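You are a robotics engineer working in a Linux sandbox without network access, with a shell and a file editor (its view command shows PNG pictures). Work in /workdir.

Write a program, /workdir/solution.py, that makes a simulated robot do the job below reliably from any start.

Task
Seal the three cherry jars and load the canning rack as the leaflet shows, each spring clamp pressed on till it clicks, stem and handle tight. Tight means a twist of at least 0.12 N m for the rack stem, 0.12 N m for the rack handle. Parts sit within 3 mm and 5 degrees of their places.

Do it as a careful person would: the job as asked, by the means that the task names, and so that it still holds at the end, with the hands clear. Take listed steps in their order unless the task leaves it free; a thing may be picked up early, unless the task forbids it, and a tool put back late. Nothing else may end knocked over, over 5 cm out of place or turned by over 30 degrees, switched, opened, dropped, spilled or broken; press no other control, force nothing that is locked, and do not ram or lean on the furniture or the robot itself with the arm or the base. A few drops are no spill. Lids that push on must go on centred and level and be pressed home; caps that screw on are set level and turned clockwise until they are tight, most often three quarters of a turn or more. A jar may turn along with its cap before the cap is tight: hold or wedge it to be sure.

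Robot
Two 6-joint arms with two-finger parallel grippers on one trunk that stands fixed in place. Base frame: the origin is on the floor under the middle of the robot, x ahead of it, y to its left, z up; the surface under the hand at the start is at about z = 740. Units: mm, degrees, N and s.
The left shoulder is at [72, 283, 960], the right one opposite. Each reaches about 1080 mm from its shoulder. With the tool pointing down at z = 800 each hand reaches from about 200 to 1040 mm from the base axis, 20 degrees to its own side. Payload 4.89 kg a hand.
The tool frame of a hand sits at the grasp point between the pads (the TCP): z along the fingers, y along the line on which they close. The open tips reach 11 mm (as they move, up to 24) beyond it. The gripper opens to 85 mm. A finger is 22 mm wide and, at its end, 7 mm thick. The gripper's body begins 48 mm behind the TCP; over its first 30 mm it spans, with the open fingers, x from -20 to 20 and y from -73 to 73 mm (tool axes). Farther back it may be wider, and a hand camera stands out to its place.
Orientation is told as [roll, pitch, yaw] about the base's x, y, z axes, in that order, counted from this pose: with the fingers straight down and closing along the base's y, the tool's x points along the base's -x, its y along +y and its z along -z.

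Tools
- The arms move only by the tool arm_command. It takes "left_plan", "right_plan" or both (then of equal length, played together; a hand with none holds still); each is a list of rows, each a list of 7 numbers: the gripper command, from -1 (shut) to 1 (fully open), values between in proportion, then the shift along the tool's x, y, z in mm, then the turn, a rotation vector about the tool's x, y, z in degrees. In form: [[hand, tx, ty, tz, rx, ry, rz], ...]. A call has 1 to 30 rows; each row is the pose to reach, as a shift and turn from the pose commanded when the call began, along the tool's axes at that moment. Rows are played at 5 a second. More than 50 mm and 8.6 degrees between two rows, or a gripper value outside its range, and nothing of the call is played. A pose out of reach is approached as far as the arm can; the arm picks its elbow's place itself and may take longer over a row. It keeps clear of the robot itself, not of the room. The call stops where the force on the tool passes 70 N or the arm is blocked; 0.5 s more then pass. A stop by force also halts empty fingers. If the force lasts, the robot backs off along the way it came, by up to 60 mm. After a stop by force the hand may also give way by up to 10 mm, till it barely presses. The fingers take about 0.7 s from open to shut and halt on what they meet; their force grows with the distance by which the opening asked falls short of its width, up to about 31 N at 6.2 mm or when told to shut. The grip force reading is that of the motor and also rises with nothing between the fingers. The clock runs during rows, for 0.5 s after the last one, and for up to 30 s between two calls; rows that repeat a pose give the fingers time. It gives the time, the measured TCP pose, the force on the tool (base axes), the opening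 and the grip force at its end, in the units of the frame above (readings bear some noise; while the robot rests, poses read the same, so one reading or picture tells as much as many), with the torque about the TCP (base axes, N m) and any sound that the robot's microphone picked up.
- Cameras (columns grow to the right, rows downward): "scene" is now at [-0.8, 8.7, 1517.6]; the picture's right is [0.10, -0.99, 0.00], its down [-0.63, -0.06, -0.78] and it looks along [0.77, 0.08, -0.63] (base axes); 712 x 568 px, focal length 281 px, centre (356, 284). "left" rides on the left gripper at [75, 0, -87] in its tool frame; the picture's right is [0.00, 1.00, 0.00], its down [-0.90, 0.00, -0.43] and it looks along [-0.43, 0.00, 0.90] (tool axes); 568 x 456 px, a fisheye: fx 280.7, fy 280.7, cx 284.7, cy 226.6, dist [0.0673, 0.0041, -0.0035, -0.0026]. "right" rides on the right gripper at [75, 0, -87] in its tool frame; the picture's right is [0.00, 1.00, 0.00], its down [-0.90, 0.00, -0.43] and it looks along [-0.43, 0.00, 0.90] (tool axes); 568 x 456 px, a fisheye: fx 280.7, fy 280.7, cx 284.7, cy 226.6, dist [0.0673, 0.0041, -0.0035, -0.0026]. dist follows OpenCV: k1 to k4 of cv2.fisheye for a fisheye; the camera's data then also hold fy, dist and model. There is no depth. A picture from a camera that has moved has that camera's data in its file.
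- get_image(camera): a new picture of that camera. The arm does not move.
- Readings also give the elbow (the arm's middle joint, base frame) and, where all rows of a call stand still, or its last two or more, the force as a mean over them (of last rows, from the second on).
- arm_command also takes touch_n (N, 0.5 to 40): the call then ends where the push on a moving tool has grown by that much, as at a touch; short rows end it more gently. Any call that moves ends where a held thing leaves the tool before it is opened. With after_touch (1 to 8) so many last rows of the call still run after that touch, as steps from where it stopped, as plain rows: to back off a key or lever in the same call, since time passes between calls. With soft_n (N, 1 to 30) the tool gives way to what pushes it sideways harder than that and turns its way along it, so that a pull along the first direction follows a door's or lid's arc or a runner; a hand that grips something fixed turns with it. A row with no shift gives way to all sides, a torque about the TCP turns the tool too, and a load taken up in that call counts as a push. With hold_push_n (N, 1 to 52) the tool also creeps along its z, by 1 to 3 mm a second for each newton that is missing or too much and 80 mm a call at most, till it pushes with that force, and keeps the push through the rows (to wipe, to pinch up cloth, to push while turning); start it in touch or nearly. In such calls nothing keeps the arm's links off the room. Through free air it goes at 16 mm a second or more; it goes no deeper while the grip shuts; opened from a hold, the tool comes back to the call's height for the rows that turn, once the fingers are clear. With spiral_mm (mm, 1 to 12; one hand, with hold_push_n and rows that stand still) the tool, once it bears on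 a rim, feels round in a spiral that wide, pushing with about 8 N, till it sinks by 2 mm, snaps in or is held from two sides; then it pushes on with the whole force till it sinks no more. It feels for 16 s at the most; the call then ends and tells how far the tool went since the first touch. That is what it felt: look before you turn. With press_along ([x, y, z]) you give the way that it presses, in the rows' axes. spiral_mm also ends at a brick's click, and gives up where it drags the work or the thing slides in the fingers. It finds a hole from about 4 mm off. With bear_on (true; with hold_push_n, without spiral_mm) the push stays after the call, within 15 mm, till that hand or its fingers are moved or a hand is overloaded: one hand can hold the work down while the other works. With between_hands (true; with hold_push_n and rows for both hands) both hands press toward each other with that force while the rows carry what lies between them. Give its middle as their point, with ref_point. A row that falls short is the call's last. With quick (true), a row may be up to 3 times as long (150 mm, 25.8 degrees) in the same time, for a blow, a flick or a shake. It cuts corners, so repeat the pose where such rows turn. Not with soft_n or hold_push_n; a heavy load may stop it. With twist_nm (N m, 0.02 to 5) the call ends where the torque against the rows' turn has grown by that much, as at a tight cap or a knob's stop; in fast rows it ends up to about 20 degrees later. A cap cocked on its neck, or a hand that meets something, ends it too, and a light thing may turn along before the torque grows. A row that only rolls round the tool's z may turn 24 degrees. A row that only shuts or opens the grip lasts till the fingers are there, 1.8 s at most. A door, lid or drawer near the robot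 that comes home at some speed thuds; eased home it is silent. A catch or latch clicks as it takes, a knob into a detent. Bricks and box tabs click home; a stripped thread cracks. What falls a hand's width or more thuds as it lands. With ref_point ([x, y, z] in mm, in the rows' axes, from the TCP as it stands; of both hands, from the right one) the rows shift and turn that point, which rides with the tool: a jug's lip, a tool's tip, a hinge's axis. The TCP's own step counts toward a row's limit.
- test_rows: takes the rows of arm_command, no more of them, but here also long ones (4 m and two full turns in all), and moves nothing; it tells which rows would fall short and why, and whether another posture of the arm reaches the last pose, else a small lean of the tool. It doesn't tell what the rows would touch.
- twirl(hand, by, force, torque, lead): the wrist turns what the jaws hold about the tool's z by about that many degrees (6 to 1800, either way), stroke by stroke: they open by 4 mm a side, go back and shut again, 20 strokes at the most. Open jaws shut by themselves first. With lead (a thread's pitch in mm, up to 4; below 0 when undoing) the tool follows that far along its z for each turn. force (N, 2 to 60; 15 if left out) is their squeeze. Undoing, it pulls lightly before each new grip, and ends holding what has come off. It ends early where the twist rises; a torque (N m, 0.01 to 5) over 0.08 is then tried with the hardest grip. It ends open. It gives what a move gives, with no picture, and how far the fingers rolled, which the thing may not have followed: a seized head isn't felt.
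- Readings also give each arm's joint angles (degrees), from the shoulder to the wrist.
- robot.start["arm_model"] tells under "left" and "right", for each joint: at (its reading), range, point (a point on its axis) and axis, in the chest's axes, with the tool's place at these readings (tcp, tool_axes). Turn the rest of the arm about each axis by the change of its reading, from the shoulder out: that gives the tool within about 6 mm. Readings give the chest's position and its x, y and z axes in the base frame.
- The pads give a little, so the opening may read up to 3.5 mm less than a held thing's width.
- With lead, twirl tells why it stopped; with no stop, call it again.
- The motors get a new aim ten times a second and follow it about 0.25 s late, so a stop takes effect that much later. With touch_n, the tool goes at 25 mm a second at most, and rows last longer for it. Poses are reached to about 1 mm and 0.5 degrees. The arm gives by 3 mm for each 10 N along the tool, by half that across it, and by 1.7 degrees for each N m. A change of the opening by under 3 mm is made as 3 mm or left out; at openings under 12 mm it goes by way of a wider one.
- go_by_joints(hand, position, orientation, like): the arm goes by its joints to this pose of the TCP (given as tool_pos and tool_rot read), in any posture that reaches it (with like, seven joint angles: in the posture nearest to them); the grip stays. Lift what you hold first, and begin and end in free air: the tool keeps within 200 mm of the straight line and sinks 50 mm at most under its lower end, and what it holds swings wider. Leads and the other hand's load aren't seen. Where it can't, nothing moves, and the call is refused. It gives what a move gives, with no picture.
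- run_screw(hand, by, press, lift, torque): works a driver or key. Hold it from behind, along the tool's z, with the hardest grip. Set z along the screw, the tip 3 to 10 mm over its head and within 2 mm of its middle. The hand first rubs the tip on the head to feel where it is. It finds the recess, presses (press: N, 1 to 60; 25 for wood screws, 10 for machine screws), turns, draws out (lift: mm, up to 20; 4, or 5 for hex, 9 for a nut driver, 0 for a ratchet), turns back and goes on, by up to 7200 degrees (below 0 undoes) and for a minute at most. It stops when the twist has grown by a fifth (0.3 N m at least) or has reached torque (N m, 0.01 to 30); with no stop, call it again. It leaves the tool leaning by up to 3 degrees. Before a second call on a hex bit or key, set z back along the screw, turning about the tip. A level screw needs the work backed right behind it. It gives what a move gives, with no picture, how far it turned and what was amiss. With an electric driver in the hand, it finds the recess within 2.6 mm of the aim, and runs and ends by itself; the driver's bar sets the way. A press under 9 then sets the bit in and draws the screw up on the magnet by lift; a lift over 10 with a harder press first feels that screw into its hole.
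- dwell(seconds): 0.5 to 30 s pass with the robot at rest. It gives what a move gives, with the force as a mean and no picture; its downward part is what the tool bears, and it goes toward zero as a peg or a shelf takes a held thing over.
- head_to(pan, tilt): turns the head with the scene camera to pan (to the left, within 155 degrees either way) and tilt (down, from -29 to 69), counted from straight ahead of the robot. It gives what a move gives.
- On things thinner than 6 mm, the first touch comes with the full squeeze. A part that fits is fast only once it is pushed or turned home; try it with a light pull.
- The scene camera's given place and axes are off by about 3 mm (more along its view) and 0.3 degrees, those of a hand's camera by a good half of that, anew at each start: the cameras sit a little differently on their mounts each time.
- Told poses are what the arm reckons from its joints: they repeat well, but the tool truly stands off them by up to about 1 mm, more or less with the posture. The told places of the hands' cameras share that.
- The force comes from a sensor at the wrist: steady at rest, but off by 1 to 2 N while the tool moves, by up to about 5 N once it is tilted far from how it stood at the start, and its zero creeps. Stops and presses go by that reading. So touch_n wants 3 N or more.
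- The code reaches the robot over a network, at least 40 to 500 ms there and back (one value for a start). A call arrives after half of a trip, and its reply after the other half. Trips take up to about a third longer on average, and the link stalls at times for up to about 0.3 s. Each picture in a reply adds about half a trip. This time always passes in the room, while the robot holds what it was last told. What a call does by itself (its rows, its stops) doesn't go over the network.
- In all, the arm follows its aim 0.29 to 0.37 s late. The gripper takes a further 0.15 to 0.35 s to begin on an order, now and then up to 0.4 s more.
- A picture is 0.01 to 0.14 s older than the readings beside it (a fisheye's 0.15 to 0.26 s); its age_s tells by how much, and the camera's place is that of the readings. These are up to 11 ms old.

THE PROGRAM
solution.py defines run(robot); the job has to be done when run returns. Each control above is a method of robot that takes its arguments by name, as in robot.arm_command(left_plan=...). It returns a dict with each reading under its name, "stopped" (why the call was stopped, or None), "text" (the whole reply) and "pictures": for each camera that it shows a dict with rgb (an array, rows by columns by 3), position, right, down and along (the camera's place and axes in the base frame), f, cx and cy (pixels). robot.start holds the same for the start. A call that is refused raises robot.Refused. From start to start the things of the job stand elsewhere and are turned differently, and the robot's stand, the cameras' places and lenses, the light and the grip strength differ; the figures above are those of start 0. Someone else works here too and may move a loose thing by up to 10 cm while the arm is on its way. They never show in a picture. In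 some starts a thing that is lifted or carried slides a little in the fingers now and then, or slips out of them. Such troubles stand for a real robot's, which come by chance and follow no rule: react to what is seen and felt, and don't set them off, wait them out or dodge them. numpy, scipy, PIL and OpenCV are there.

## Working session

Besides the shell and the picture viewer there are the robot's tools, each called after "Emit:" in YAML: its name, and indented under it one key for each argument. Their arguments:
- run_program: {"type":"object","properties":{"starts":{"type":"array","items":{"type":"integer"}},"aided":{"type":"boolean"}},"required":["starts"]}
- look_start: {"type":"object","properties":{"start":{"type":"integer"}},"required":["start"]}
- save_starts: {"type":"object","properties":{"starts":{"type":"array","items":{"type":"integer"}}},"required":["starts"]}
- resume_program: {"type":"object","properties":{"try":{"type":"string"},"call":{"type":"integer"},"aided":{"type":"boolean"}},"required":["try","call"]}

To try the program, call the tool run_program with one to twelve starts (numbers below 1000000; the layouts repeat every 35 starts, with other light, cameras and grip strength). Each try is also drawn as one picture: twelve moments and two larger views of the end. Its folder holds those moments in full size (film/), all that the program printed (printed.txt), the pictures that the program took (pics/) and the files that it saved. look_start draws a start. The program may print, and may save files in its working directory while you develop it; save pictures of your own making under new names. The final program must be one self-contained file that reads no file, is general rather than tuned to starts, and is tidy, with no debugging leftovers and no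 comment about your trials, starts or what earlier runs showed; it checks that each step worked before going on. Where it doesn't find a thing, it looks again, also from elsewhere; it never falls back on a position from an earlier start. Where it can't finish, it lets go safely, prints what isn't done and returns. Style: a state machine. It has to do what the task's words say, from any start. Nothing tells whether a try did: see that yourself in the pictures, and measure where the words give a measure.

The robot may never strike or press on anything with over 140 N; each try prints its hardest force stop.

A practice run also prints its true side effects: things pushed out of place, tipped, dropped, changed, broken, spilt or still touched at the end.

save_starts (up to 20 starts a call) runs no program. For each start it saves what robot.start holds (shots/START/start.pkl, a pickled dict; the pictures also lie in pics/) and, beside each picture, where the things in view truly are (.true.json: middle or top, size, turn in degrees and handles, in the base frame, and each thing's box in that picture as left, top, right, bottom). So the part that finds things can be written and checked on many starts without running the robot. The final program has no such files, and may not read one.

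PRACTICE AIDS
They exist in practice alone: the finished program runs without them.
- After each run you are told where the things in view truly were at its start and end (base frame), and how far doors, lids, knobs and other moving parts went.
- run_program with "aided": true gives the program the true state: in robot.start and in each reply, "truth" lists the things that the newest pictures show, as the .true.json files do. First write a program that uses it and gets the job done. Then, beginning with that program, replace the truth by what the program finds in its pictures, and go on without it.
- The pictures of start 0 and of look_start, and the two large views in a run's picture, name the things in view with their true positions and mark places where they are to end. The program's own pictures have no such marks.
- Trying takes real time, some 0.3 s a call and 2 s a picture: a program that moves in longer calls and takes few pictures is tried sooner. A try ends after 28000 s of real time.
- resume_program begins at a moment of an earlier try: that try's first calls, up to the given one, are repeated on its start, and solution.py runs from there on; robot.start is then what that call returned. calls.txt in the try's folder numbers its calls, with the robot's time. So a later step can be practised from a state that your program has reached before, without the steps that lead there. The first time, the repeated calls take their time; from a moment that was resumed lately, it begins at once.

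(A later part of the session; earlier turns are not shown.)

Emit:
run_program:
  starts: [149,150,151,152,153,154,155,156,157,158,159,160]

```text
start 149: the program ran to its end; ended at 2306 s after 1178 calls; force stops 0; side effects: none; picture: runs/033_start149/film.png
truly, at the start (base frame, mm): canning rack middle [840.0, -40.0, 752.0], turned -166.0 degrees; cherry jar middle [712.0, 344.0, 785.0], turned -74.0 degrees; rubber ring middle [721.0, 255.0, 757.0], turned 180.0 degrees; glass lid middle [725.0, 167.0, 753.0], turned -90.0 degrees; cherry jar middle [810.0, 372.0, 785.0], turned -111.0 degrees; rubber ring middle [821.0, 255.0, 757.0], turned 180.0 degrees; glass lid middle [825.0, 167.0, 753.0], turned -90.0 degrees; cherry jar middle [918.0, 402.0, 781.0], turned 66.0 degrees; rubber ring middle [921.0, 255.0, 757.0], turned 180.0 degrees; glass lid middle [918.0, 145.0, 753.0], turned 63.0 degrees; retainer wheel middle [735.0, -372.0, 754.0], turned 27.0 degrees; spring clamp middle [710.0, -208.0, 768.0], turned -53.0 degrees; spring clamp middle [946.0, -365.0, 755.0], turned 127.0 degrees; spring clamp middle [819.0, -205.0, 755.0], turned 179.0 degrees; rack stem middle [917.0, -243.0, 802.0], turned -91.0 degrees; rack handle middle [962.0, -297.0, 764.0], turned -67.0 degrees
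truly, at the end (base frame, mm): canning rack middle [599.0, -28.0, 752.0], turned -157.0 degrees; cherry jar middle [567.0, -73.0, 784.0], turned -163.0 degrees; rubber ring middle [564.0, -76.0, 814.0], turned -128.0 degrees; glass lid middle [655.0, -35.0, 821.0], turned -82.0 degrees; cherry jar middle [654.0, -35.0, 784.0], turned 177.0 degrees; rubber ring middle [658.0, -35.0, 814.0], turned -5.0 degrees; glass lid middle [567.0, -72.0, 821.0], turned -122.0 degrees; cherry jar middle [577.0, 21.0, 784.0], turned 37.0 degrees; rubber ring middle [576.0, 25.0, 814.0], turned 115.0 degrees; glass lid middle [578.0, 22.0, 821.0], turned 40.0 degrees; retainer wheel middle [600.0, -28.0, 844.0], turned 84.0 degrees; spring clamp middle [577.0, 21.0, 820.0], turned -36.0 degrees; spring clamp middle [654.0, -35.0, 820.0], turned 144.0 degrees; spring clamp middle [567.0, -73.0, 820.0], turned 143.0 degrees; rack stem middle [599.0, -28.0, 806.0], turned -77.0 degrees; rack handle middle [599.0, -28.0, 867.0], turned -18.0 degrees
While putting the lids on: the fingers met something beside the lid.
While setting the clamps on: no clamp is to be found.
All is done.

start 150: the program ran to its end; ended at 1769 s after 1027 calls; force stops 0; side effects: none; picture: runs/033_start150/film.png
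truly, at the start (base frame, mm): canning rack middle [785.0, -1.0, 752.0], turned -60.0 degrees; cherry jar middle [597.0, 362.0, 777.0], turned 123.0 degrees; rubber ring middle [721.0, 305.0, 757.0], turned 180.0 degrees; glass lid middle [725.0, 217.0, 753.0], turned -90.0 degrees; cherry jar middle [807.0, 497.0, 767.0], turned -3.0 degrees; rubber ring middle [821.0, 305.0, 757.0], turned 180.0 degrees; glass lid middle [825.0, 217.0, 753.0], turned -90.0 degrees; cherry jar middle [893.0, 495.0, 767.0], turned 10.0 degrees; rubber ring middle [921.0, 305.0, 757.0], turned 180.0 degrees; glass lid middle [925.0, 217.0, 753.0], turned -90.0 degrees; retainer wheel middle [732.0, -392.0, 754.0], turned -81.0 degrees; spring clamp middle [706.0, -207.0, 768.0], turned 86.0 degrees; spring clamp middle [858.0, -211.0, 755.0], turned 92.0 degrees; spring clamp middle [919.0, -387.0, 755.0], turned -27.0 degrees; rack stem middle [925.0, -210.0, 802.0], turned -90.0 degrees; rack handle middle [870.0, -293.0, 764.0], turned 70.0 degrees
truly, at the end (base frame, mm): canning rack middle [605.0, 7.0, 752.0], turned -60.0 degrees; cherry jar middle [558.0, -21.0, 784.0], turned 11.0 degrees; rubber ring middle [555.0, -24.0, 814.0], turned -149.0 degrees; glass lid middle [558.0, -22.0, 821.0], turned -136.0 degrees; cherry jar middle [653.0, -19.0, 784.0], turned -139.0 degrees; rubber ring middle [656.0, -22.0, 814.0], turned -28.0 degrees; glass lid middle [653.0, -19.0, 821.0], turned -166.0 degrees; cherry jar middle [604.0, 63.0, 784.0], turned 42.0 degrees; rubber ring middle [603.0, 67.0, 814.0], turned 90.0 degrees; glass lid middle [603.0, 62.0, 821.0], turned -104.0 degrees; retainer wheel middle [605.0, 8.0, 844.0], turned -55.0 degrees; spring clamp middle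 [558.0, -21.0, 820.0], turned 121.0 degrees; spring clamp middle [653.0, -19.0, 820.0], turned 122.0 degrees; spring clamp middle [604.0, 63.0, 820.0], turned -58.0 degrees; rack stem middle [605.0, 7.0, 806.0], turned -95.0 degrees; rack handle middle [605.0, 7.0, 867.0], turned 87.0 degrees
While putting the wheel on: the wheel does not sit right.
All is done.

start 151: the program ran to its end; ended at 1675 s after 1015 calls; force stops 0; side effects: none; picture: runs/033_start151/film.png
truly, at the start (base frame, mm): canning rack middle [816.0, 100.0, 752.0], turned 9.0 degrees; cherry jar middle [588.0, 449.0, 777.0], turned -150.0 degrees; rubber ring middle [771.0, 405.0, 757.0], turned 180.0 degrees; glass lid middle [775.0, 317.0, 753.0], turned -90.0 degrees; cherry jar middle [858.0, 487.0, 785.0], turned 83.0 degrees; rubber ring middle [871.0, 405.0, 757.0], turned 180.0 degrees; glass lid middle [875.0, 317.0, 753.0], turned -90.0 degrees; cherry jar middle [983.0, 525.0, 785.0], turned -97.0 degrees; rubber ring middle [971.0, 405.0, 757.0], turned 180.0 degrees; glass lid middle [975.0, 317.0, 753.0], turned -90.0 degrees; retainer wheel middle [812.0, -222.0, 754.0], turned -91.0 degrees; spring clamp middle [747.0, -136.0, 755.0], turned 172.0 degrees; spring clamp middle [1011.0, -190.0, 755.0], turned 144.0 degrees; spring clamp middle [954.0, -293.0, 755.0], turned 178.0 degrees; rack stem middle [973.0, -94.0, 802.0], turned -91.0 degrees; rack handle middle [924.0, -230.0, 764.0], turned -112.0 degrees
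truly, at the end (base frame, mm): canning rack middle [652.0, 118.0, 752.0], turned -31.0 degrees; cherry jar middle [625.0, 166.0, 784.0], turned 173.0 degrees; rubber ring middle [623.0, 170.0, 814.0], turned 119.0 degrees; glass lid middle [625.0, 166.0, 821.0], turned -104.0 degrees; cherry jar middle [623.0, 71.0, 784.0], turned 38.0 degrees; rubber ring middle [710.0, 118.0, 814.0], turned 0.0 degrees; glass lid middle [623.0, 71.0, 821.0], turned -148.0 degrees; cherry jar middle [706.0, 118.0, 784.0], turned -133.0 degrees; rubber ring middle [622.0, 68.0, 814.0], turned -121.0 degrees; glass lid middle [706.0, 118.0, 821.0], turned -76.0 degrees; retainer wheel middle [651.0, 118.0, 844.0], turned -90.0 degrees; spring clamp middle [625.0, 166.0, 820.0], turned -151.0 degrees; spring clamp middle [623.0, 71.0, 820.0], turned -151.0 degrees; spring clamp middle [706.0, 118.0, 820.0], turned -151.0 degrees; rack stem middle [652.0, 118.0, 806.0], turned -111.0 degrees; rack handle middle [652.0, 118.0, 867.0], turned -74.0 degrees
While laying the rings on: the fingers did not close on the ring.
While putting the wheel on: the wheel does not sit right.
All is done.

start 152: the program ran to its end; ended at 1179 s after 672 calls; force stops 0; side effects: none; picture: runs/033_start152/film.png
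truly, at the start (base frame, mm): canning rack middle [844.0, 69.0, 752.0], turned -94.0 degrees; cherry jar middle [708.0, 479.0, 785.0], turned 78.0 degrees; rubber ring middle [721.0, 355.0, 757.0], turned 180.0 degrees; glass lid middle [725.0, 267.0, 753.0], turned -90.0 degrees; cherry jar middle [825.0, 440.0, 785.0], turned -90.0 degrees; rubber ring middle [821.0, 355.0, 757.0], turned 180.0 degrees; glass lid middle [825.0, 267.0, 753.0], turned -90.0 degrees; cherry jar middle [951.0, 448.0, 785.0], turned 58.0 degrees; rubber ring middle [921.0, 355.0, 757.0], turned 180.0 degrees; glass lid middle [925.0, 267.0, 753.0], turned -90.0 degrees; retainer wheel middle [726.0, -357.0, 754.0], turned -81.0 degrees; spring clamp middle [756.0, -264.0, 755.0], turned 4.0 degrees; spring clamp middle [918.0, -231.0, 755.0], turned 176.0 degrees; spring clamp middle [872.0, -109.0, 755.0], turned -57.0 degrees; rack stem middle [923.0, -154.0, 802.0], turned -92.0 degrees; rack handle middle [916.0, -354.0, 764.0], turned -82.0 degrees
truly, at the end (base frame, mm): canning rack middle [604.0, 65.0, 752.0], turned -148.0 degrees; cherry jar middle [576.0, 111.0, 784.0], turned 41.0 degrees; rubber ring middle [570.0, 355.0, 741.0], turned 20.0 degrees; glass lid middle [725.0, 262.0, 753.0], turned -89.0 degrees; cherry jar middle [578.0, 17.0, 784.0], turned -133.0 degrees; rubber ring middle [574.0, 114.0, 814.0], turned 122.0 degrees; glass lid middle [825.0, 264.0, 753.0], turned -89.0 degrees; cherry jar middle [658.0, 66.0, 784.0], turned 10.0 degrees; rubber ring middle [576.0, 14.0, 814.0], turned -118.0 degrees; glass lid middle [925.0, 266.0, 753.0], turned -89.0 degrees; retainer wheel middle [726.0, -357.0, 754.0], turned -81.0 degrees; spring clamp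 middle [756.0, -264.0, 755.0], turned 4.0 degrees; spring clamp middle [918.0, -231.0, 755.0], turned 176.0 degrees; spring clamp middle [872.0, -109.0, 755.0], turned -57.0 degrees; rack stem middle [604.0, 65.0, 806.0], turned -109.0 degrees; rack handle middle [916.0, -354.0, 764.0], turned -82.0 degrees
While laying the rings on: the fingers did not close on the ring.
While laying the rings on: the fingers did not close on the ring.
While laying the rings on: the fingers did not close on the ring.
While laying the rings on: the ring does not go into its place.
While laying the rings on: the fingers did not close on the ring.
While laying the rings on: the left arm was stopped: stopped in row 3 (left hand): the held thing left the tool; the commanded pose is now the measured one.
While laying the rings on: the fingers did not close on the ring.
While laying the rings on: the left arm was stopped: stopped in row 3 (left hand): the held thing left the tool; the commanded pose is now the measured one.
While laying the rings on: the fingers did not close on the ring.
While laying the rings on: the left arm was stopped: stopped in row 3 (left hand): the held thing left the tool; the commanded pose is now the measured one.
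While laying the rings on: the fingers did not close on the ring.
While laying the rings on: the left arm was stopped: stopped in row 3 (left hand): the held thing left the tool; the commanded pose is now the measured one.
Not done: laying the rings on, putting the lids on, setting the clamps on, pressing the clamps home, putting the wheel on, setting the handle on, screwing the handle tight, checking the loaded rack

start 153: the program ran to its end; ended at 1964 s after 966 calls; force stops 0; side effects: none; picture: runs/033_start153/film.png
truly, at the start (base frame, mm): canning rack middle [793.0, 112.0, 752.0], turned 9.0 degrees; cherry jar middle [507.0, 379.0, 777.0], turned -164.0 degrees; rubber ring middle [721.0, 405.0, 757.0], turned 180.0 degrees; glass lid middle [749.0, 308.0, 753.0], turned -180.0 degrees; cherry jar middle [783.0, 509.0, 785.0], turned 2.0 degrees; rubber ring middle [821.0, 405.0, 757.0], turned 180.0 degrees; glass lid middle [825.0, 317.0, 753.0], turned -90.0 degrees; cherry jar middle [911.0, 529.0, 785.0], turned 54.0 degrees; rubber ring middle [921.0, 405.0, 757.0], turned 180.0 degrees; glass lid middle [898.0, 320.0, 753.0], turned -92.0 degrees; retainer wheel middle [748.0, -324.0, 753.0], turned 174.0 degrees; spring clamp middle [727.0, -194.0, 755.0], turned -75.0 degrees; spring clamp middle [828.0, -139.0, 755.0], turned -17.0 degrees; spring clamp middle [872.0, -51.0, 753.0], turned 122.0 degrees; rack stem middle [925.0, -110.0, 802.0], turned -90.0 degrees; rack handle middle [876.0, -220.0, 764.0], turned 174.0 degrees
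truly, at the end (base frame, mm): canning rack middle [608.0, 108.0, 752.0], turned -49.0 degrees; cherry jar middle [597.0, 162.0, 784.0], turned 158.0 degrees; rubber ring middle [597.0, 165.0, 814.0], turned 104.0 degrees; glass lid middle [598.0, 162.0, 821.0], turned 104.0 degrees; cherry jar middle [567.0, 71.0, 784.0], turned -86.0 degrees; rubber ring middle [564.0, 69.0, 814.0], turned -139.0 degrees; glass lid middle [566.0, 71.0, 821.0], turned -147.0 degrees; cherry jar middle [660.0, 91.0, 784.0], turned -23.0 degrees; rubber ring middle [665.0, 89.0, 814.0], turned -14.0 degrees; glass lid middle [661.0, 90.0, 821.0], turned -145.0 degrees; retainer wheel middle [608.0, 108.0, 844.0], turned -165.0 degrees; spring clamp middle [660.0, 91.0, 820.0], turned 13.0 degrees; spring clamp middle [567.0, 71.0, 820.0], turned 11.0 degrees; spring clamp middle [597.0, 162.0, 820.0], turned -167.0 degrees; rack stem middle [608.0, 108.0, 806.0], turned -126.0 degrees; rack handle middle [608.0, 108.0, 867.0], turned -179.0 degrees
While setting the rack within reach: the rack slipped out of the fingers.
All is done.

start 154: the program ran to its end; ended at 1819 s after 886 calls; force stops 0; side effects: none; picture: runs/033_start154/film.png
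truly, at the start (base frame, mm): canning rack middle [813.0, 69.0, 752.0], turned -81.0 degrees; cherry jar middle [733.0, 456.0, 785.0], turned 90.0 degrees; rubber ring middle [721.0, 355.0, 757.0], turned 180.0 degrees; glass lid middle [745.0, 230.0, 753.0], turned -163.0 degrees; cherry jar middle [825.0, 440.0, 785.0], turned -90.0 degrees; rubber ring middle [821.0, 355.0, 757.0], turned 180.0 degrees; glass lid middle [825.0, 267.0, 753.0], turned -90.0 degrees; cherry jar middle [944.0, 481.0, 785.0], turned 111.0 degrees; rubber ring middle [921.0, 355.0, 757.0], turned 180.0 degrees; glass lid middle [925.0, 267.0, 753.0], turned -90.0 degrees; retainer wheel middle [702.0, -360.0, 754.0], turned -165.0 degrees; spring clamp middle [725.0, -203.0, 755.0], turned 40.0 degrees; spring clamp middle [773.0, -112.0, 755.0], turned 169.0 degrees; spring clamp middle [978.0, -333.0, 754.0], turned 176.0 degrees; rack stem middle [925.0, -160.0, 802.0], turned -90.0 degrees; rack handle middle [845.0, -336.0, 764.0], turned -157.0 degrees
truly, at the end (base frame, mm): canning rack middle [610.0, 60.0, 752.0], turned -35.0 degrees; cherry jar middle [578.0, 14.0, 784.0], turned 6.0 degrees; rubber ring middle [575.0, 11.0, 814.0], turned -125.0 degrees; glass lid middle [578.0, 13.0, 821.0], turned 172.0 degrees; cherry jar middle [664.0, 55.0, 784.0], turned -162.0 degrees; rubber ring middle [668.0, 55.0, 814.0], turned -4.0 degrees; glass lid middle [665.0, 55.0, 821.0], turned -77.0 degrees; cherry jar middle [586.0, 110.0, 784.0], turned 133.0 degrees; rubber ring middle [584.0, 113.0, 814.0], turned 116.0 degrees; glass lid middle [586.0, 109.0, 821.0], turned -109.0 degrees; retainer wheel middle [609.0, 60.0, 844.0], turned -155.0 degrees; spring clamp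 middle [664.0, 55.0, 820.0], turned 146.0 degrees; spring clamp middle [578.0, 14.0, 820.0], turned 146.0 degrees; spring clamp middle [586.0, 110.0, 820.0], turned 146.0 degrees; rack stem middle [610.0, 60.0, 806.0], turned -75.0 degrees; rack handle middle [610.0, 60.0, 867.0], turned -129.0 degrees
All is done.

start 155: the program ran to its end; ended at 1490 s after 915 calls; force stops 0; side effects: none; picture: runs/033_start155/film.png
truly, at the start (base frame, mm): canning rack middle [816.0, 164.0, 752.0], turned -92.0 degrees; cherry jar middle [558.0, 513.0, 777.0], turned -66.0 degrees; rubber ring middle [671.0, 455.0, 757.0], turned 180.0 degrees; glass lid middle [691.0, 323.0, 753.0], turned -26.0 degrees; cherry jar middle [815.0, 558.0, 785.0], turned 90.0 degrees; rubber ring middle [771.0, 455.0, 757.0], turned 180.0 degrees; glass lid middle [775.0, 367.0, 753.0], turned -90.0 degrees; cherry jar middle [902.0, 543.0, 785.0], turned -99.0 degrees; rubber ring middle [871.0, 455.0, 757.0], turned 180.0 degrees; glass lid middle [875.0, 367.0, 753.0], turned -90.0 degrees; retainer wheel middle [697.0, -248.0, 754.0], turned -58.0 degrees; spring clamp middle [685.0, 2.0, 753.0], turned 180.0 degrees; spring clamp middle [818.0, -31.0, 755.0], turned 69.0 degrees; spring clamp middle [773.0, -117.0, 755.0], turned 32.0 degrees; rack stem middle [875.0, -60.0, 802.0], turned -90.0 degrees; rack handle middle [842.0, -215.0, 764.0], turned 135.0 degrees
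truly, at the end (base frame, mm): canning rack middle [555.0, 158.0, 752.0], turned -159.0 degrees; cherry jar middle [535.0, 209.0, 784.0], turned -112.0 degrees; rubber ring middle [534.0, 211.0, 814.0], turned 112.0 degrees; glass lid middle [535.0, 209.0, 821.0], turned -42.0 degrees; cherry jar middle [520.0, 115.0, 784.0], turned 43.0 degrees; rubber ring middle [518.0, 112.0, 814.0], turned -128.0 degrees; glass lid middle [520.0, 116.0, 821.0], turned -131.0 degrees; cherry jar middle [608.0, 150.0, 784.0], turned 172.0 degrees; rubber ring middle [612.0, 149.0, 814.0], turned -8.0 degrees; glass lid middle [609.0, 150.0, 821.0], turned -112.0 degrees; retainer wheel middle [555.0, 158.0, 844.0], turned -35.0 degrees; spring clamp middle [535.0, 209.0, 820.0], turned -159.0 degrees; spring clamp middle [520.0, 115.0, 820.0], turned 21.0 degrees; spring clamp middle [608.0, 150.0, 820.0], turned 21.0 degrees; rack stem middle [555.0, 158.0, 806.0], turned -75.0 degrees; rack handle middle [555.0, 158.0, 867.0], turned 158.0 degrees
All is done.

start 156: the program ran to its end; ended at 1609 s after 983 calls; force stops 0; side effects: none; picture: runs/033_start156/film.png
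truly, at the start (base frame, mm): canning rack middle [818.0, -10.0, 752.0], turned -22.0 degrees; cherry jar middle [727.0, 422.0, 785.0], turned -105.0 degrees; rubber ring middle [721.0, 305.0, 757.0], turned 180.0 degrees; glass lid middle [740.0, 172.0, 753.0], turned -37.0 degrees; cherry jar middle [825.0, 390.0, 785.0], turned -90.0 degrees; rubber ring middle [821.0, 305.0, 757.0], turned 180.0 degrees; glass lid middle [825.0, 217.0, 753.0], turned -90.0 degrees; cherry jar middle [925.0, 390.0, 785.0], turned -90.0 degrees; rubber ring middle [921.0, 305.0, 757.0], turned 180.0 degrees; glass lid middle [938.0, 209.0, 753.0], turned 12.0 degrees; retainer wheel middle [717.0, -401.0, 754.0], turned 31.0 degrees; spring clamp middle [715.0, -210.0, 768.0], turned -90.0 degrees; spring clamp middle [770.0, -210.0, 768.0], turned -90.0 degrees; spring clamp middle [954.0, -347.0, 755.0], turned 16.0 degrees; rack stem middle [925.0, -210.0, 802.0], turned -90.0 degrees; rack handle middle [987.0, -290.0, 757.0], turned -112.0 degrees
truly, at the end (base frame, mm): canning rack middle [605.0, 14.0, 752.0], turned -43.0 degrees; cherry jar middle [588.0, 66.0, 784.0], turned -140.0 degrees; rubber ring middle [587.0, 70.0, 814.0], turned 108.0 degrees; glass lid middle [588.0, 66.0, 821.0], turned -57.0 degrees; cherry jar middle [568.0, -27.0, 784.0], turned -147.0 degrees; rubber ring middle [565.0, -29.0, 814.0], turned -133.0 degrees; glass lid middle [568.0, -28.0, 821.0], turned -130.0 degrees; cherry jar middle [658.0, 3.0, 784.0], turned -161.0 degrees; rubber ring middle [662.0, 1.0, 814.0], turned -11.0 degrees; glass lid middle [659.0, 2.0, 821.0], turned -21.0 degrees; retainer wheel middle [605.0, 13.0, 844.0], turned 81.0 degrees; spring clamp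 middle [658.0, 3.0, 820.0], turned -161.0 degrees; spring clamp middle [588.0, 66.0, 820.0], turned -162.0 degrees; spring clamp middle [568.0, -27.0, 820.0], turned 17.0 degrees; rack stem middle [605.0, 14.0, 806.0], turned -80.0 degrees; rack handle middle [605.0, 14.0, 867.0], turned -152.0 degrees
While laying the rings on: the ring slipped out of the fingers.
All is done.

start 157: the program ran to its end; ended at 1913 s after 1040 calls; force stops 0; side effects: none; picture: runs/033_start157/film.png
truly, at the start (base frame, mm): canning rack middle [738.0, 173.0, 752.0], turned -158.0 degrees; cherry jar middle [658.0, 575.0, 785.0], turned -91.0 degrees; rubber ring middle [671.0, 455.0, 757.0], turned 180.0 degrees; glass lid middle [501.0, 505.0, 745.0], turned 170.0 degrees; cherry jar middle [775.0, 540.0, 785.0], turned -90.0 degrees; rubber ring middle [771.0, 455.0, 757.0], turned 180.0 degrees; glass lid middle [772.0, 377.0, 753.0], turned 108.0 degrees; cherry jar middle [986.0, 567.0, 767.0], turned -92.0 degrees; rubber ring middle [871.0, 455.0, 757.0], turned 180.0 degrees; glass lid middle [885.0, 377.0, 753.0], turned -14.0 degrees; retainer wheel middle [659.0, -232.0, 754.0], turned -27.0 degrees; spring clamp middle [671.0, -19.0, 755.0], turned 146.0 degrees; spring clamp middle [811.0, -69.0, 755.0], turned -96.0 degrees; spring clamp middle [929.0, -133.0, 753.0], turned 91.0 degrees; rack stem middle [875.0, -60.0, 802.0], turned -90.0 degrees; rack handle middle [828.0, -195.0, 764.0], turned 109.0 degrees
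truly, at the end (base frame, mm): canning rack middle [557.0, 160.0, 752.0], turned -157.0 degrees; cherry jar middle [525.0, 116.0, 784.0], turned -177.0 degrees; rubber ring middle [522.0, 112.0, 814.0], turned -127.0 degrees; glass lid middle [524.0, 116.0, 821.0], turned 122.0 degrees; cherry jar middle [612.0, 154.0, 784.0], turned -153.0 degrees; rubber ring middle [616.0, 153.0, 814.0], turned -7.0 degrees; glass lid middle [613.0, 153.0, 821.0], turned 81.0 degrees; cherry jar middle [536.0, 210.0, 784.0], turned 15.0 degrees; rubber ring middle [535.0, 214.0, 814.0], turned 115.0 degrees; glass lid middle [536.0, 211.0, 821.0], turned -52.0 degrees; retainer wheel middle [558.0, 160.0, 844.0], turned 144.0 degrees; spring clamp middle [525.0, 116.0, 820.0], turned 143.0 degrees; spring clamp middle [612.0, 154.0, 820.0], turned -36.0 degrees; spring clamp middle [536.0, 210.0, 820.0], turned 144.0 degrees; rack stem middle [557.0, 160.0, 806.0], turned -77.0 degrees; rack handle middle [557.0, 160.0, 867.0], turned 119.0 degrees
While setting the clamps on: the fingers did not close on the clamp.
All is done.

start 158: the program ran to its end; ended at 538 s after 357 calls; force stops 0; side effects: none; picture: runs/033_start158/film.png
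truly, at the start (base frame, mm): canning rack middle [820.0, 55.0, 752.0], turned 100.0 degrees; cherry jar middle [703.0, 435.0, 785.0], turned 132.0 degrees; rubber ring middle [717.0, 334.0, 757.0], turned -179.0 degrees; glass lid middle [740.0, 220.0, 753.0], turned 44.0 degrees; cherry jar middle [791.0, 431.0, 785.0], turned -82.0 degrees; rubber ring middle [817.0, 336.0, 757.0], turned -179.0 degrees; glass lid middle [839.0, 252.0, 753.0], turned 168.0 degrees; cherry jar middle [891.0, 416.0, 785.0], turned -57.0 degrees; rubber ring middle [917.0, 338.0, 757.0], turned -179.0 degrees; glass lid middle [923.0, 250.0, 753.0], turned -89.0 degrees; retainer wheel middle [715.0, -285.0, 754.0], turned 123.0 degrees; spring clamp middle [709.0, -151.0, 768.0], turned -92.0 degrees; spring clamp middle [928.0, -125.0, 755.0], turned -12.0 degrees; spring clamp middle [910.0, -325.0, 755.0], turned -15.0 degrees; rack stem middle [918.0, -159.0, 802.0], turned -92.0 degrees; rack handle middle [912.0, -214.0, 764.0], turned -151.0 degrees
truly, at the end (base frame, mm): canning rack middle [917.0, -152.0, 781.0], turned 62.0 degrees; cherry jar middle [703.0, 435.0, 785.0], turned 132.0 degrees; rubber ring middle [717.0, 334.0, 757.0], turned -179.0 degrees; glass lid middle [740.0, 220.0, 753.0], turned 44.0 degrees; cherry jar middle [791.0, 431.0, 785.0], turned -82.0 degrees; rubber ring middle [817.0, 336.0, 757.0], turned -179.0 degrees; glass lid middle [839.0, 252.0, 753.0], turned 168.0 degrees; cherry jar middle [891.0, 416.0, 785.0], turned -57.0 degrees; rubber ring middle [917.0, 338.0, 757.0], turned -179.0 degrees; glass lid middle [923.0, 250.0, 753.0], turned -89.0 degrees; retainer wheel middle [715.0, -285.0, 754.0], turned 123.0 degrees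; spring clamp middle [708.0, -151.0, 768.0], turned -92.0 degrees; spring clamp middle [909.0, -326.0, 755.0], turned -15.0 degrees; rack stem middle [922.0, -143.0, 839.0], turned -29.0 degrees
While setting the stem on the rack: the stem does not sit right.
While setting the stem on the rack: the rack is not to be seen.
While setting the stem on the rack: the rack is not to be seen.
While setting the stem on the rack: the rack is not to be seen.
While setting the stem on the rack: the rack is not to be seen.
While setting the stem on the rack: the rack is not to be seen.
Not done: setting the stem on the rack, screwing the stem tight, seating the jars, laying the rings on, putting the lids on, setting the clamps on, pressing the clamps home, putting the wheel on, setting the handle on, screwing the handle tight, checking the loaded rack

start 159: the program ran to its end; ended at 1857 s after 1205 calls; force stops 0; side effects: none; picture: runs/033_start159/film.png
truly, at the start (base frame, mm): canning rack middle [806.0, 57.0, 752.0], turned -94.0 degrees; cherry jar middle [653.0, 437.0, 781.0], turned -7.0 degrees; rubber ring middle [721.0, 355.0, 757.0], turned 180.0 degrees; glass lid middle [725.0, 267.0, 753.0], turned -90.0 degrees; cherry jar middle [831.0, 460.0, 785.0], turned 75.0 degrees; rubber ring middle [821.0, 355.0, 757.0], turned 180.0 degrees; glass lid middle [822.0, 245.0, 753.0], turned -173.0 degrees; cherry jar middle [949.0, 446.0, 785.0], turned 158.0 degrees; rubber ring middle [921.0, 355.0, 757.0], turned 180.0 degrees; glass lid middle [916.0, 217.0, 752.0], turned -6.0 degrees; retainer wheel middle [731.0, -303.0, 754.0], turned -45.0 degrees; spring clamp middle [732.0, -98.0, 753.0], turned 117.0 degrees; spring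 clamp middle [819.0, -187.0, 755.0], turned -38.0 degrees; spring clamp middle [826.0, -128.0, 755.0], turned 164.0 degrees; rack stem middle [925.0, -160.0, 802.0], turned -90.0 degrees; rack handle middle [1052.0, -362.0, 756.0], turned -109.0 degrees
truly, at the end (base frame, mm): canning rack middle [608.0, 61.0, 752.0], turned -154.0 degrees; cherry jar middle [584.0, 110.0, 784.0], turned -37.0 degrees; rubber ring middle [583.0, 114.0, 814.0], turned 117.0 degrees; glass lid middle [584.0, 110.0, 821.0], turned -107.0 degrees; cherry jar middle [577.0, 15.0, 784.0], turned 23.0 degrees; rubber ring middle [575.0, 11.0, 814.0], turned -125.0 degrees; glass lid middle [577.0, 14.0, 821.0], turned 129.0 degrees; cherry jar middle [663.0, 56.0, 784.0], turned 90.0 degrees; rubber ring middle [666.0, 55.0, 814.0], turned -3.0 degrees; glass lid middle [662.0, 56.0, 821.0], turned -67.0 degrees; retainer wheel middle [608.0, 61.0, 844.0], turned -153.0 degrees; spring clamp middle [584.0, 110.0, 820.0], turned 25.0 degrees; spring clamp middle [663.0, 56.0, 820.0], turned 26.0 degrees; spring clamp middle [577.0, 15.0, 820.0], turned -155.0 degrees; rack stem middle [608.0, 61.0, 806.0], turned -74.0 degrees; rack handle middle [608.0, 61.0, 867.0], turned 142.0 degrees
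While laying the rings on: the fingers did not close on the ring.
While putting the lids on: the lid slipped out of the fingers.
While putting the wheel on: the wheel slipped out of the fingers.
All is done.

start 160: the program ran to its end; ended at 1490 s after 879 calls; force stops 0; side effects: none; picture: runs/033_start160/film.png
truly, at the start (base frame, mm): canning rack middle [770.0, 143.0, 752.0], turned -113.0 degrees; cherry jar middle [634.0, 539.0, 785.0], turned 127.0 degrees; rubber ring middle [665.0, 455.0, 757.0], turned 179.0 degrees; glass lid middle [668.0, 367.0, 753.0], turned -91.0 degrees; cherry jar middle [742.0, 549.0, 785.0], turned 0.0 degrees; rubber ring middle [765.0, 453.0, 757.0], turned 179.0 degrees; glass lid middle [749.0, 331.0, 753.0], turned -174.0 degrees; cherry jar middle [896.0, 597.0, 782.0], turned -132.0 degrees; rubber ring middle [865.0, 451.0, 757.0], turned 179.0 degrees; glass lid middle [834.0, 333.0, 753.0], turned -39.0 degrees; retainer wheel middle [694.0, -251.0, 754.0], turned 107.0 degrees; spring clamp middle [650.0, -82.0, 768.0], turned 110.0 degrees; spring clamp middle [759.0, -116.0, 755.0], turned 7.0 degrees; spring clamp middle [865.0, -132.0, 755.0], turned 63.0 degrees; rack stem middle [875.0, -60.0, 802.0], turned -90.0 degrees; rack handle middle [823.0, -62.0, 764.0], turned -3.0 degrees
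truly, at the end (base frame, mm): canning rack middle [554.0, 161.0, 752.0], turned -155.0 degrees; cherry jar middle [531.0, 212.0, 784.0], turned 84.0 degrees; rubber ring middle [529.0, 215.0, 814.0], turned 113.0 degrees; glass lid middle [532.0, 213.0, 821.0], turned -154.0 degrees; cherry jar middle [522.0, 115.0, 784.0], turned -60.0 degrees; rubber ring middle [520.0, 112.0, 814.0], turned -126.0 degrees; glass lid middle [522.0, 115.0, 821.0], turned 151.0 degrees; cherry jar middle [609.0, 156.0, 784.0], turned 165.0 degrees; rubber ring middle [612.0, 156.0, 814.0], turned -3.0 degrees; glass lid middle [609.0, 157.0, 821.0], turned -63.0 degrees; retainer wheel middle [555.0, 161.0, 844.0], turned 145.0 degrees; spring clamp middle [531.0, 212.0, 820.0], turned -155.0 degrees; spring clamp middle [522.0, 115.0, 820.0], turned 25.0 degrees; spring clamp middle [609.0, 156.0, 820.0], turned 25.0 degrees; rack stem middle [554.0, 161.0, 806.0], turned -75.0 degrees; rack handle middle [554.0, 161.0, 867.0], turned 17.0 degrees
All is done.
```

```bash
cd /workdir; for s in 137 139 141 145; do echo "## $s"; awk '/== STEM_TIGHT/{p=1} /== JARS/{p=0} p' runs/032_start$s/log.txt | grep push | sed 's/.*push \([0-9]*\) .* \([0-9.]*\) *\] roll \([-0-9]*\) F.*M \[.* \(-\?[0-9]*\)\.\] op.*/\1:r\3:M\4/' | tr '\n' ' '; echo;  awk '/== HANDLE_TIGHT/{p=1} p' runs/032_start$s/log.txt | grep push | sed 's/.*push \([0-9]*\) .* \([0-9.]*\) *\] roll \([-0-9]*\) F.*M \[.* \(-\?[0-9]*\)\.\] op.*/\1:r\3:M\4/' | tr '\n' ' '; echo; done; ls runs/033_start158/pics | wc -l; ls runs/033_start158/pics | sed -n '60,100p' | tr '\n' ' '
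```

```text
## 137
12:r160:M2 12:r160:M2 12:r160:M2 12:r160:M3 12:r108:M-18 30:r108:M14 30:r109:M12 30:r109:M18 30:r110:M22 30:r111:M21 30:r111:M22 30:r113:M23 30:r113:M22 30:r114:M22 30:r115:M23 30:r116:M23 30:r116:M22 12:r-120:M-6 30:r-121:M21 30:r-120:M34 
12:r160:M5 12:r160:M5 12:r160:M5 12:r160:M4 12:r-24:M-19 30:r-25:M-5 30:r-24:M-9 30:r-23:M7 30:r-23:M15 30:r-22:M21 30:r-21:M21 30:r-20:M23 30:r-20:M24 30:r-19:M22 30:r-18:M23 30:r-17:M22 30:r-16:M23 12:r-159:M-19 30:r-159:M13 30:r-158:M23 30:r-157:M20 30:r-157:M20 30:r-156:M21 30:r-155:M22 30:r-154:M23 30:r-154:M22 30:r-152:M24 30:r-152:M22 30:r-151:M23 30:r-150:M22 12:r-148:M-19 30:r-149:M22 30:r-148:M23 30:r-147:M22 30:r-146:M23 30:r-146:M23 30:r-145:M23 30:r-144:M24 30:r-143:M23 30:r-142:M23 30:r-142:M21 30:r-141:M23 30:r-140:M23 12:r-139:M-19 30:r-139:M22 30:r-138:M23 30:r-138:M24 30:r-136:M22 30:r-136:M21 30:r-135:M22 30:r-134:M24 30:r-134:M20 30:r-133:M22 30:r-132:M23 30:r-131:M32 
## 139
12:r160:M-1 12:r160:M-2 12:r159:M-2 12:r160:M-1 12:r119:M-23 30:r119:M15 30:r120:M16 30:r120:M15 30:r121:M17 30:r122:M18 30:r123:M16 30:r123:M15 30:r124:M19 30:r125:M18 30:r126:M17 30:r127:M18 30:r127:M18 12:r-110:M-25 30:r-110:M19 30:r-110:M18 30:r-109:M28 
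12:r160:M3 12:r160:M3 12:r160:M4 12:r160:M3 12:r-16:M-20 30:r-16:M-2 30:r-15:M21 30:r-14:M19 30:r-14:M18 30:r-13:M20 30:r-12:M18 30:r-11:M21 30:r-10:M18 30:r-10:M18 30:r-9:M16 30:r-8:M15 30:r-7:M20 12:r-148:M-22 30:r-148:M19 30:r-148:M16 30:r-147:M20 30:r-146:M18 30:r-145:M17 30:r-144:M19 30:r-144:M19 30:r-143:M19 30:r-142:M19 30:r-141:M17 30:r-140:M22 30:r-140:M21 12:r-139:M-21 30:r-139:M-1 30:r-138:M15 30:r-138:M21 30:r-137:M20 30:r-136:M17 30:r-135:M21 30:r-134:M19 30:r-134:M42 
## 141
12:r160:M1 12:r160:M2 12:r160:M-2 12:r160:M1 12:r118:M-21 30:r118:M2 30:r119:M6 30:r120:M10 30:r120:M16 30:r121:M19 30:r121:M21 30:r123:M22 30:r123:M21 30:r124:M23 30:r125:M23 30:r125:M20 30:r127:M22 12:r-111:M17 30:r-110:M35 
12:r160:M2 12:r160:M3 12:r160:M2 12:r160:M1 12:r-21:M-23 30:r-21:M13 30:r-20:M16 30:r-19:M20 30:r-19:M19 30:r-18:M18 30:r-17:M16 30:r-16:M19 30:r-16:M14 30:r-14:M20 30:r-14:M17 30:r-13:M16 30:r-12:M19 12:r-153:M-22 30:r-152:M-9 30:r-152:M8 30:r-151:M-1 30:r-150:M0 30:r-149:M-6 30:r-148:M-7 30:r-148:M-5 30:r-147:M-1 30:r-146:M1 30:r-145:M10 30:r-145:M18 30:r-144:M15 12:r-140:M-23 30:r-140:M19 30:r-139:M15 30:r-138:M20 30:r-137:M19 30:r-137:M20 30:r-136:M16 30:r-135:M20 30:r-134:M18 30:r-134:M18 30:r-132:M18 30:r-132:M19 30:r-131:M20 12:r-130:M-23 30:r-130:M18 30:r-129:M18 30:r-128:M20 30:r-128:M20 30:r-126:M16 30:r-126:M20 30:r-125:M18 30:r-125:M27 
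## 145
12:r160:M-1 12:r160:M3 12:r160:M2 12:r160:M2 12:r102:M-18 30:r102:M17 30:r103:M18 30:r103:M18 30:r104:M19 30:r105:M18 30:r106:M22 30:r107:M19 30:r107:M21 30:r108:M21 30:r109:M20 30:r110:M21 30:r111:M21 12:r-128:M6 30:r-127:M20 30:r-126:M31 
12:r160:M0 12:r160:M3 12:r160:M2 12:r160:M2 12:r0:M-22 30:r0:M14 30:r1:M18 30:r2:M22 30:r3:M20 30:r3:M14 30:r4:M20 30:r5:M20 30:r6:M18 30:r6:M19 30:r7:M20 30:r8:M20 30:r9:M18 12:r-134:M-23 30:r-133:M16 30:r-133:M21 30:r-132:M16 30:r-131:M20 30:r-130:M18 30:r-130:M19 30:r-129:M19 30:r-128:M21 30:r-127:M20 30:r-126:M20 30:r-126:M21 30:r-125:M56 
164
090_left.png 093_left.json 093_left.png 096_left.json 096_left.png 100_right.json 100_right.png 103_right.json 103_right.png 107_right.json 107_right.png 109_right.json 109_right.png 112_right.json 112_right.png 114_right.json 114_right.png 116_right.json 116_right.png 119_right.json 119_right.png 122_right.json 122_right.png 124_right.json 124_right.png 128_right.json 128_right.png 142_right.json 142_right.png 146_right.json 146_right.png 149_right.json 149_right.png 200_right.json 200_right.png 203_right.json 203_right.png 206_right.json 206_right.png 209_right.json 209_right.png 
```

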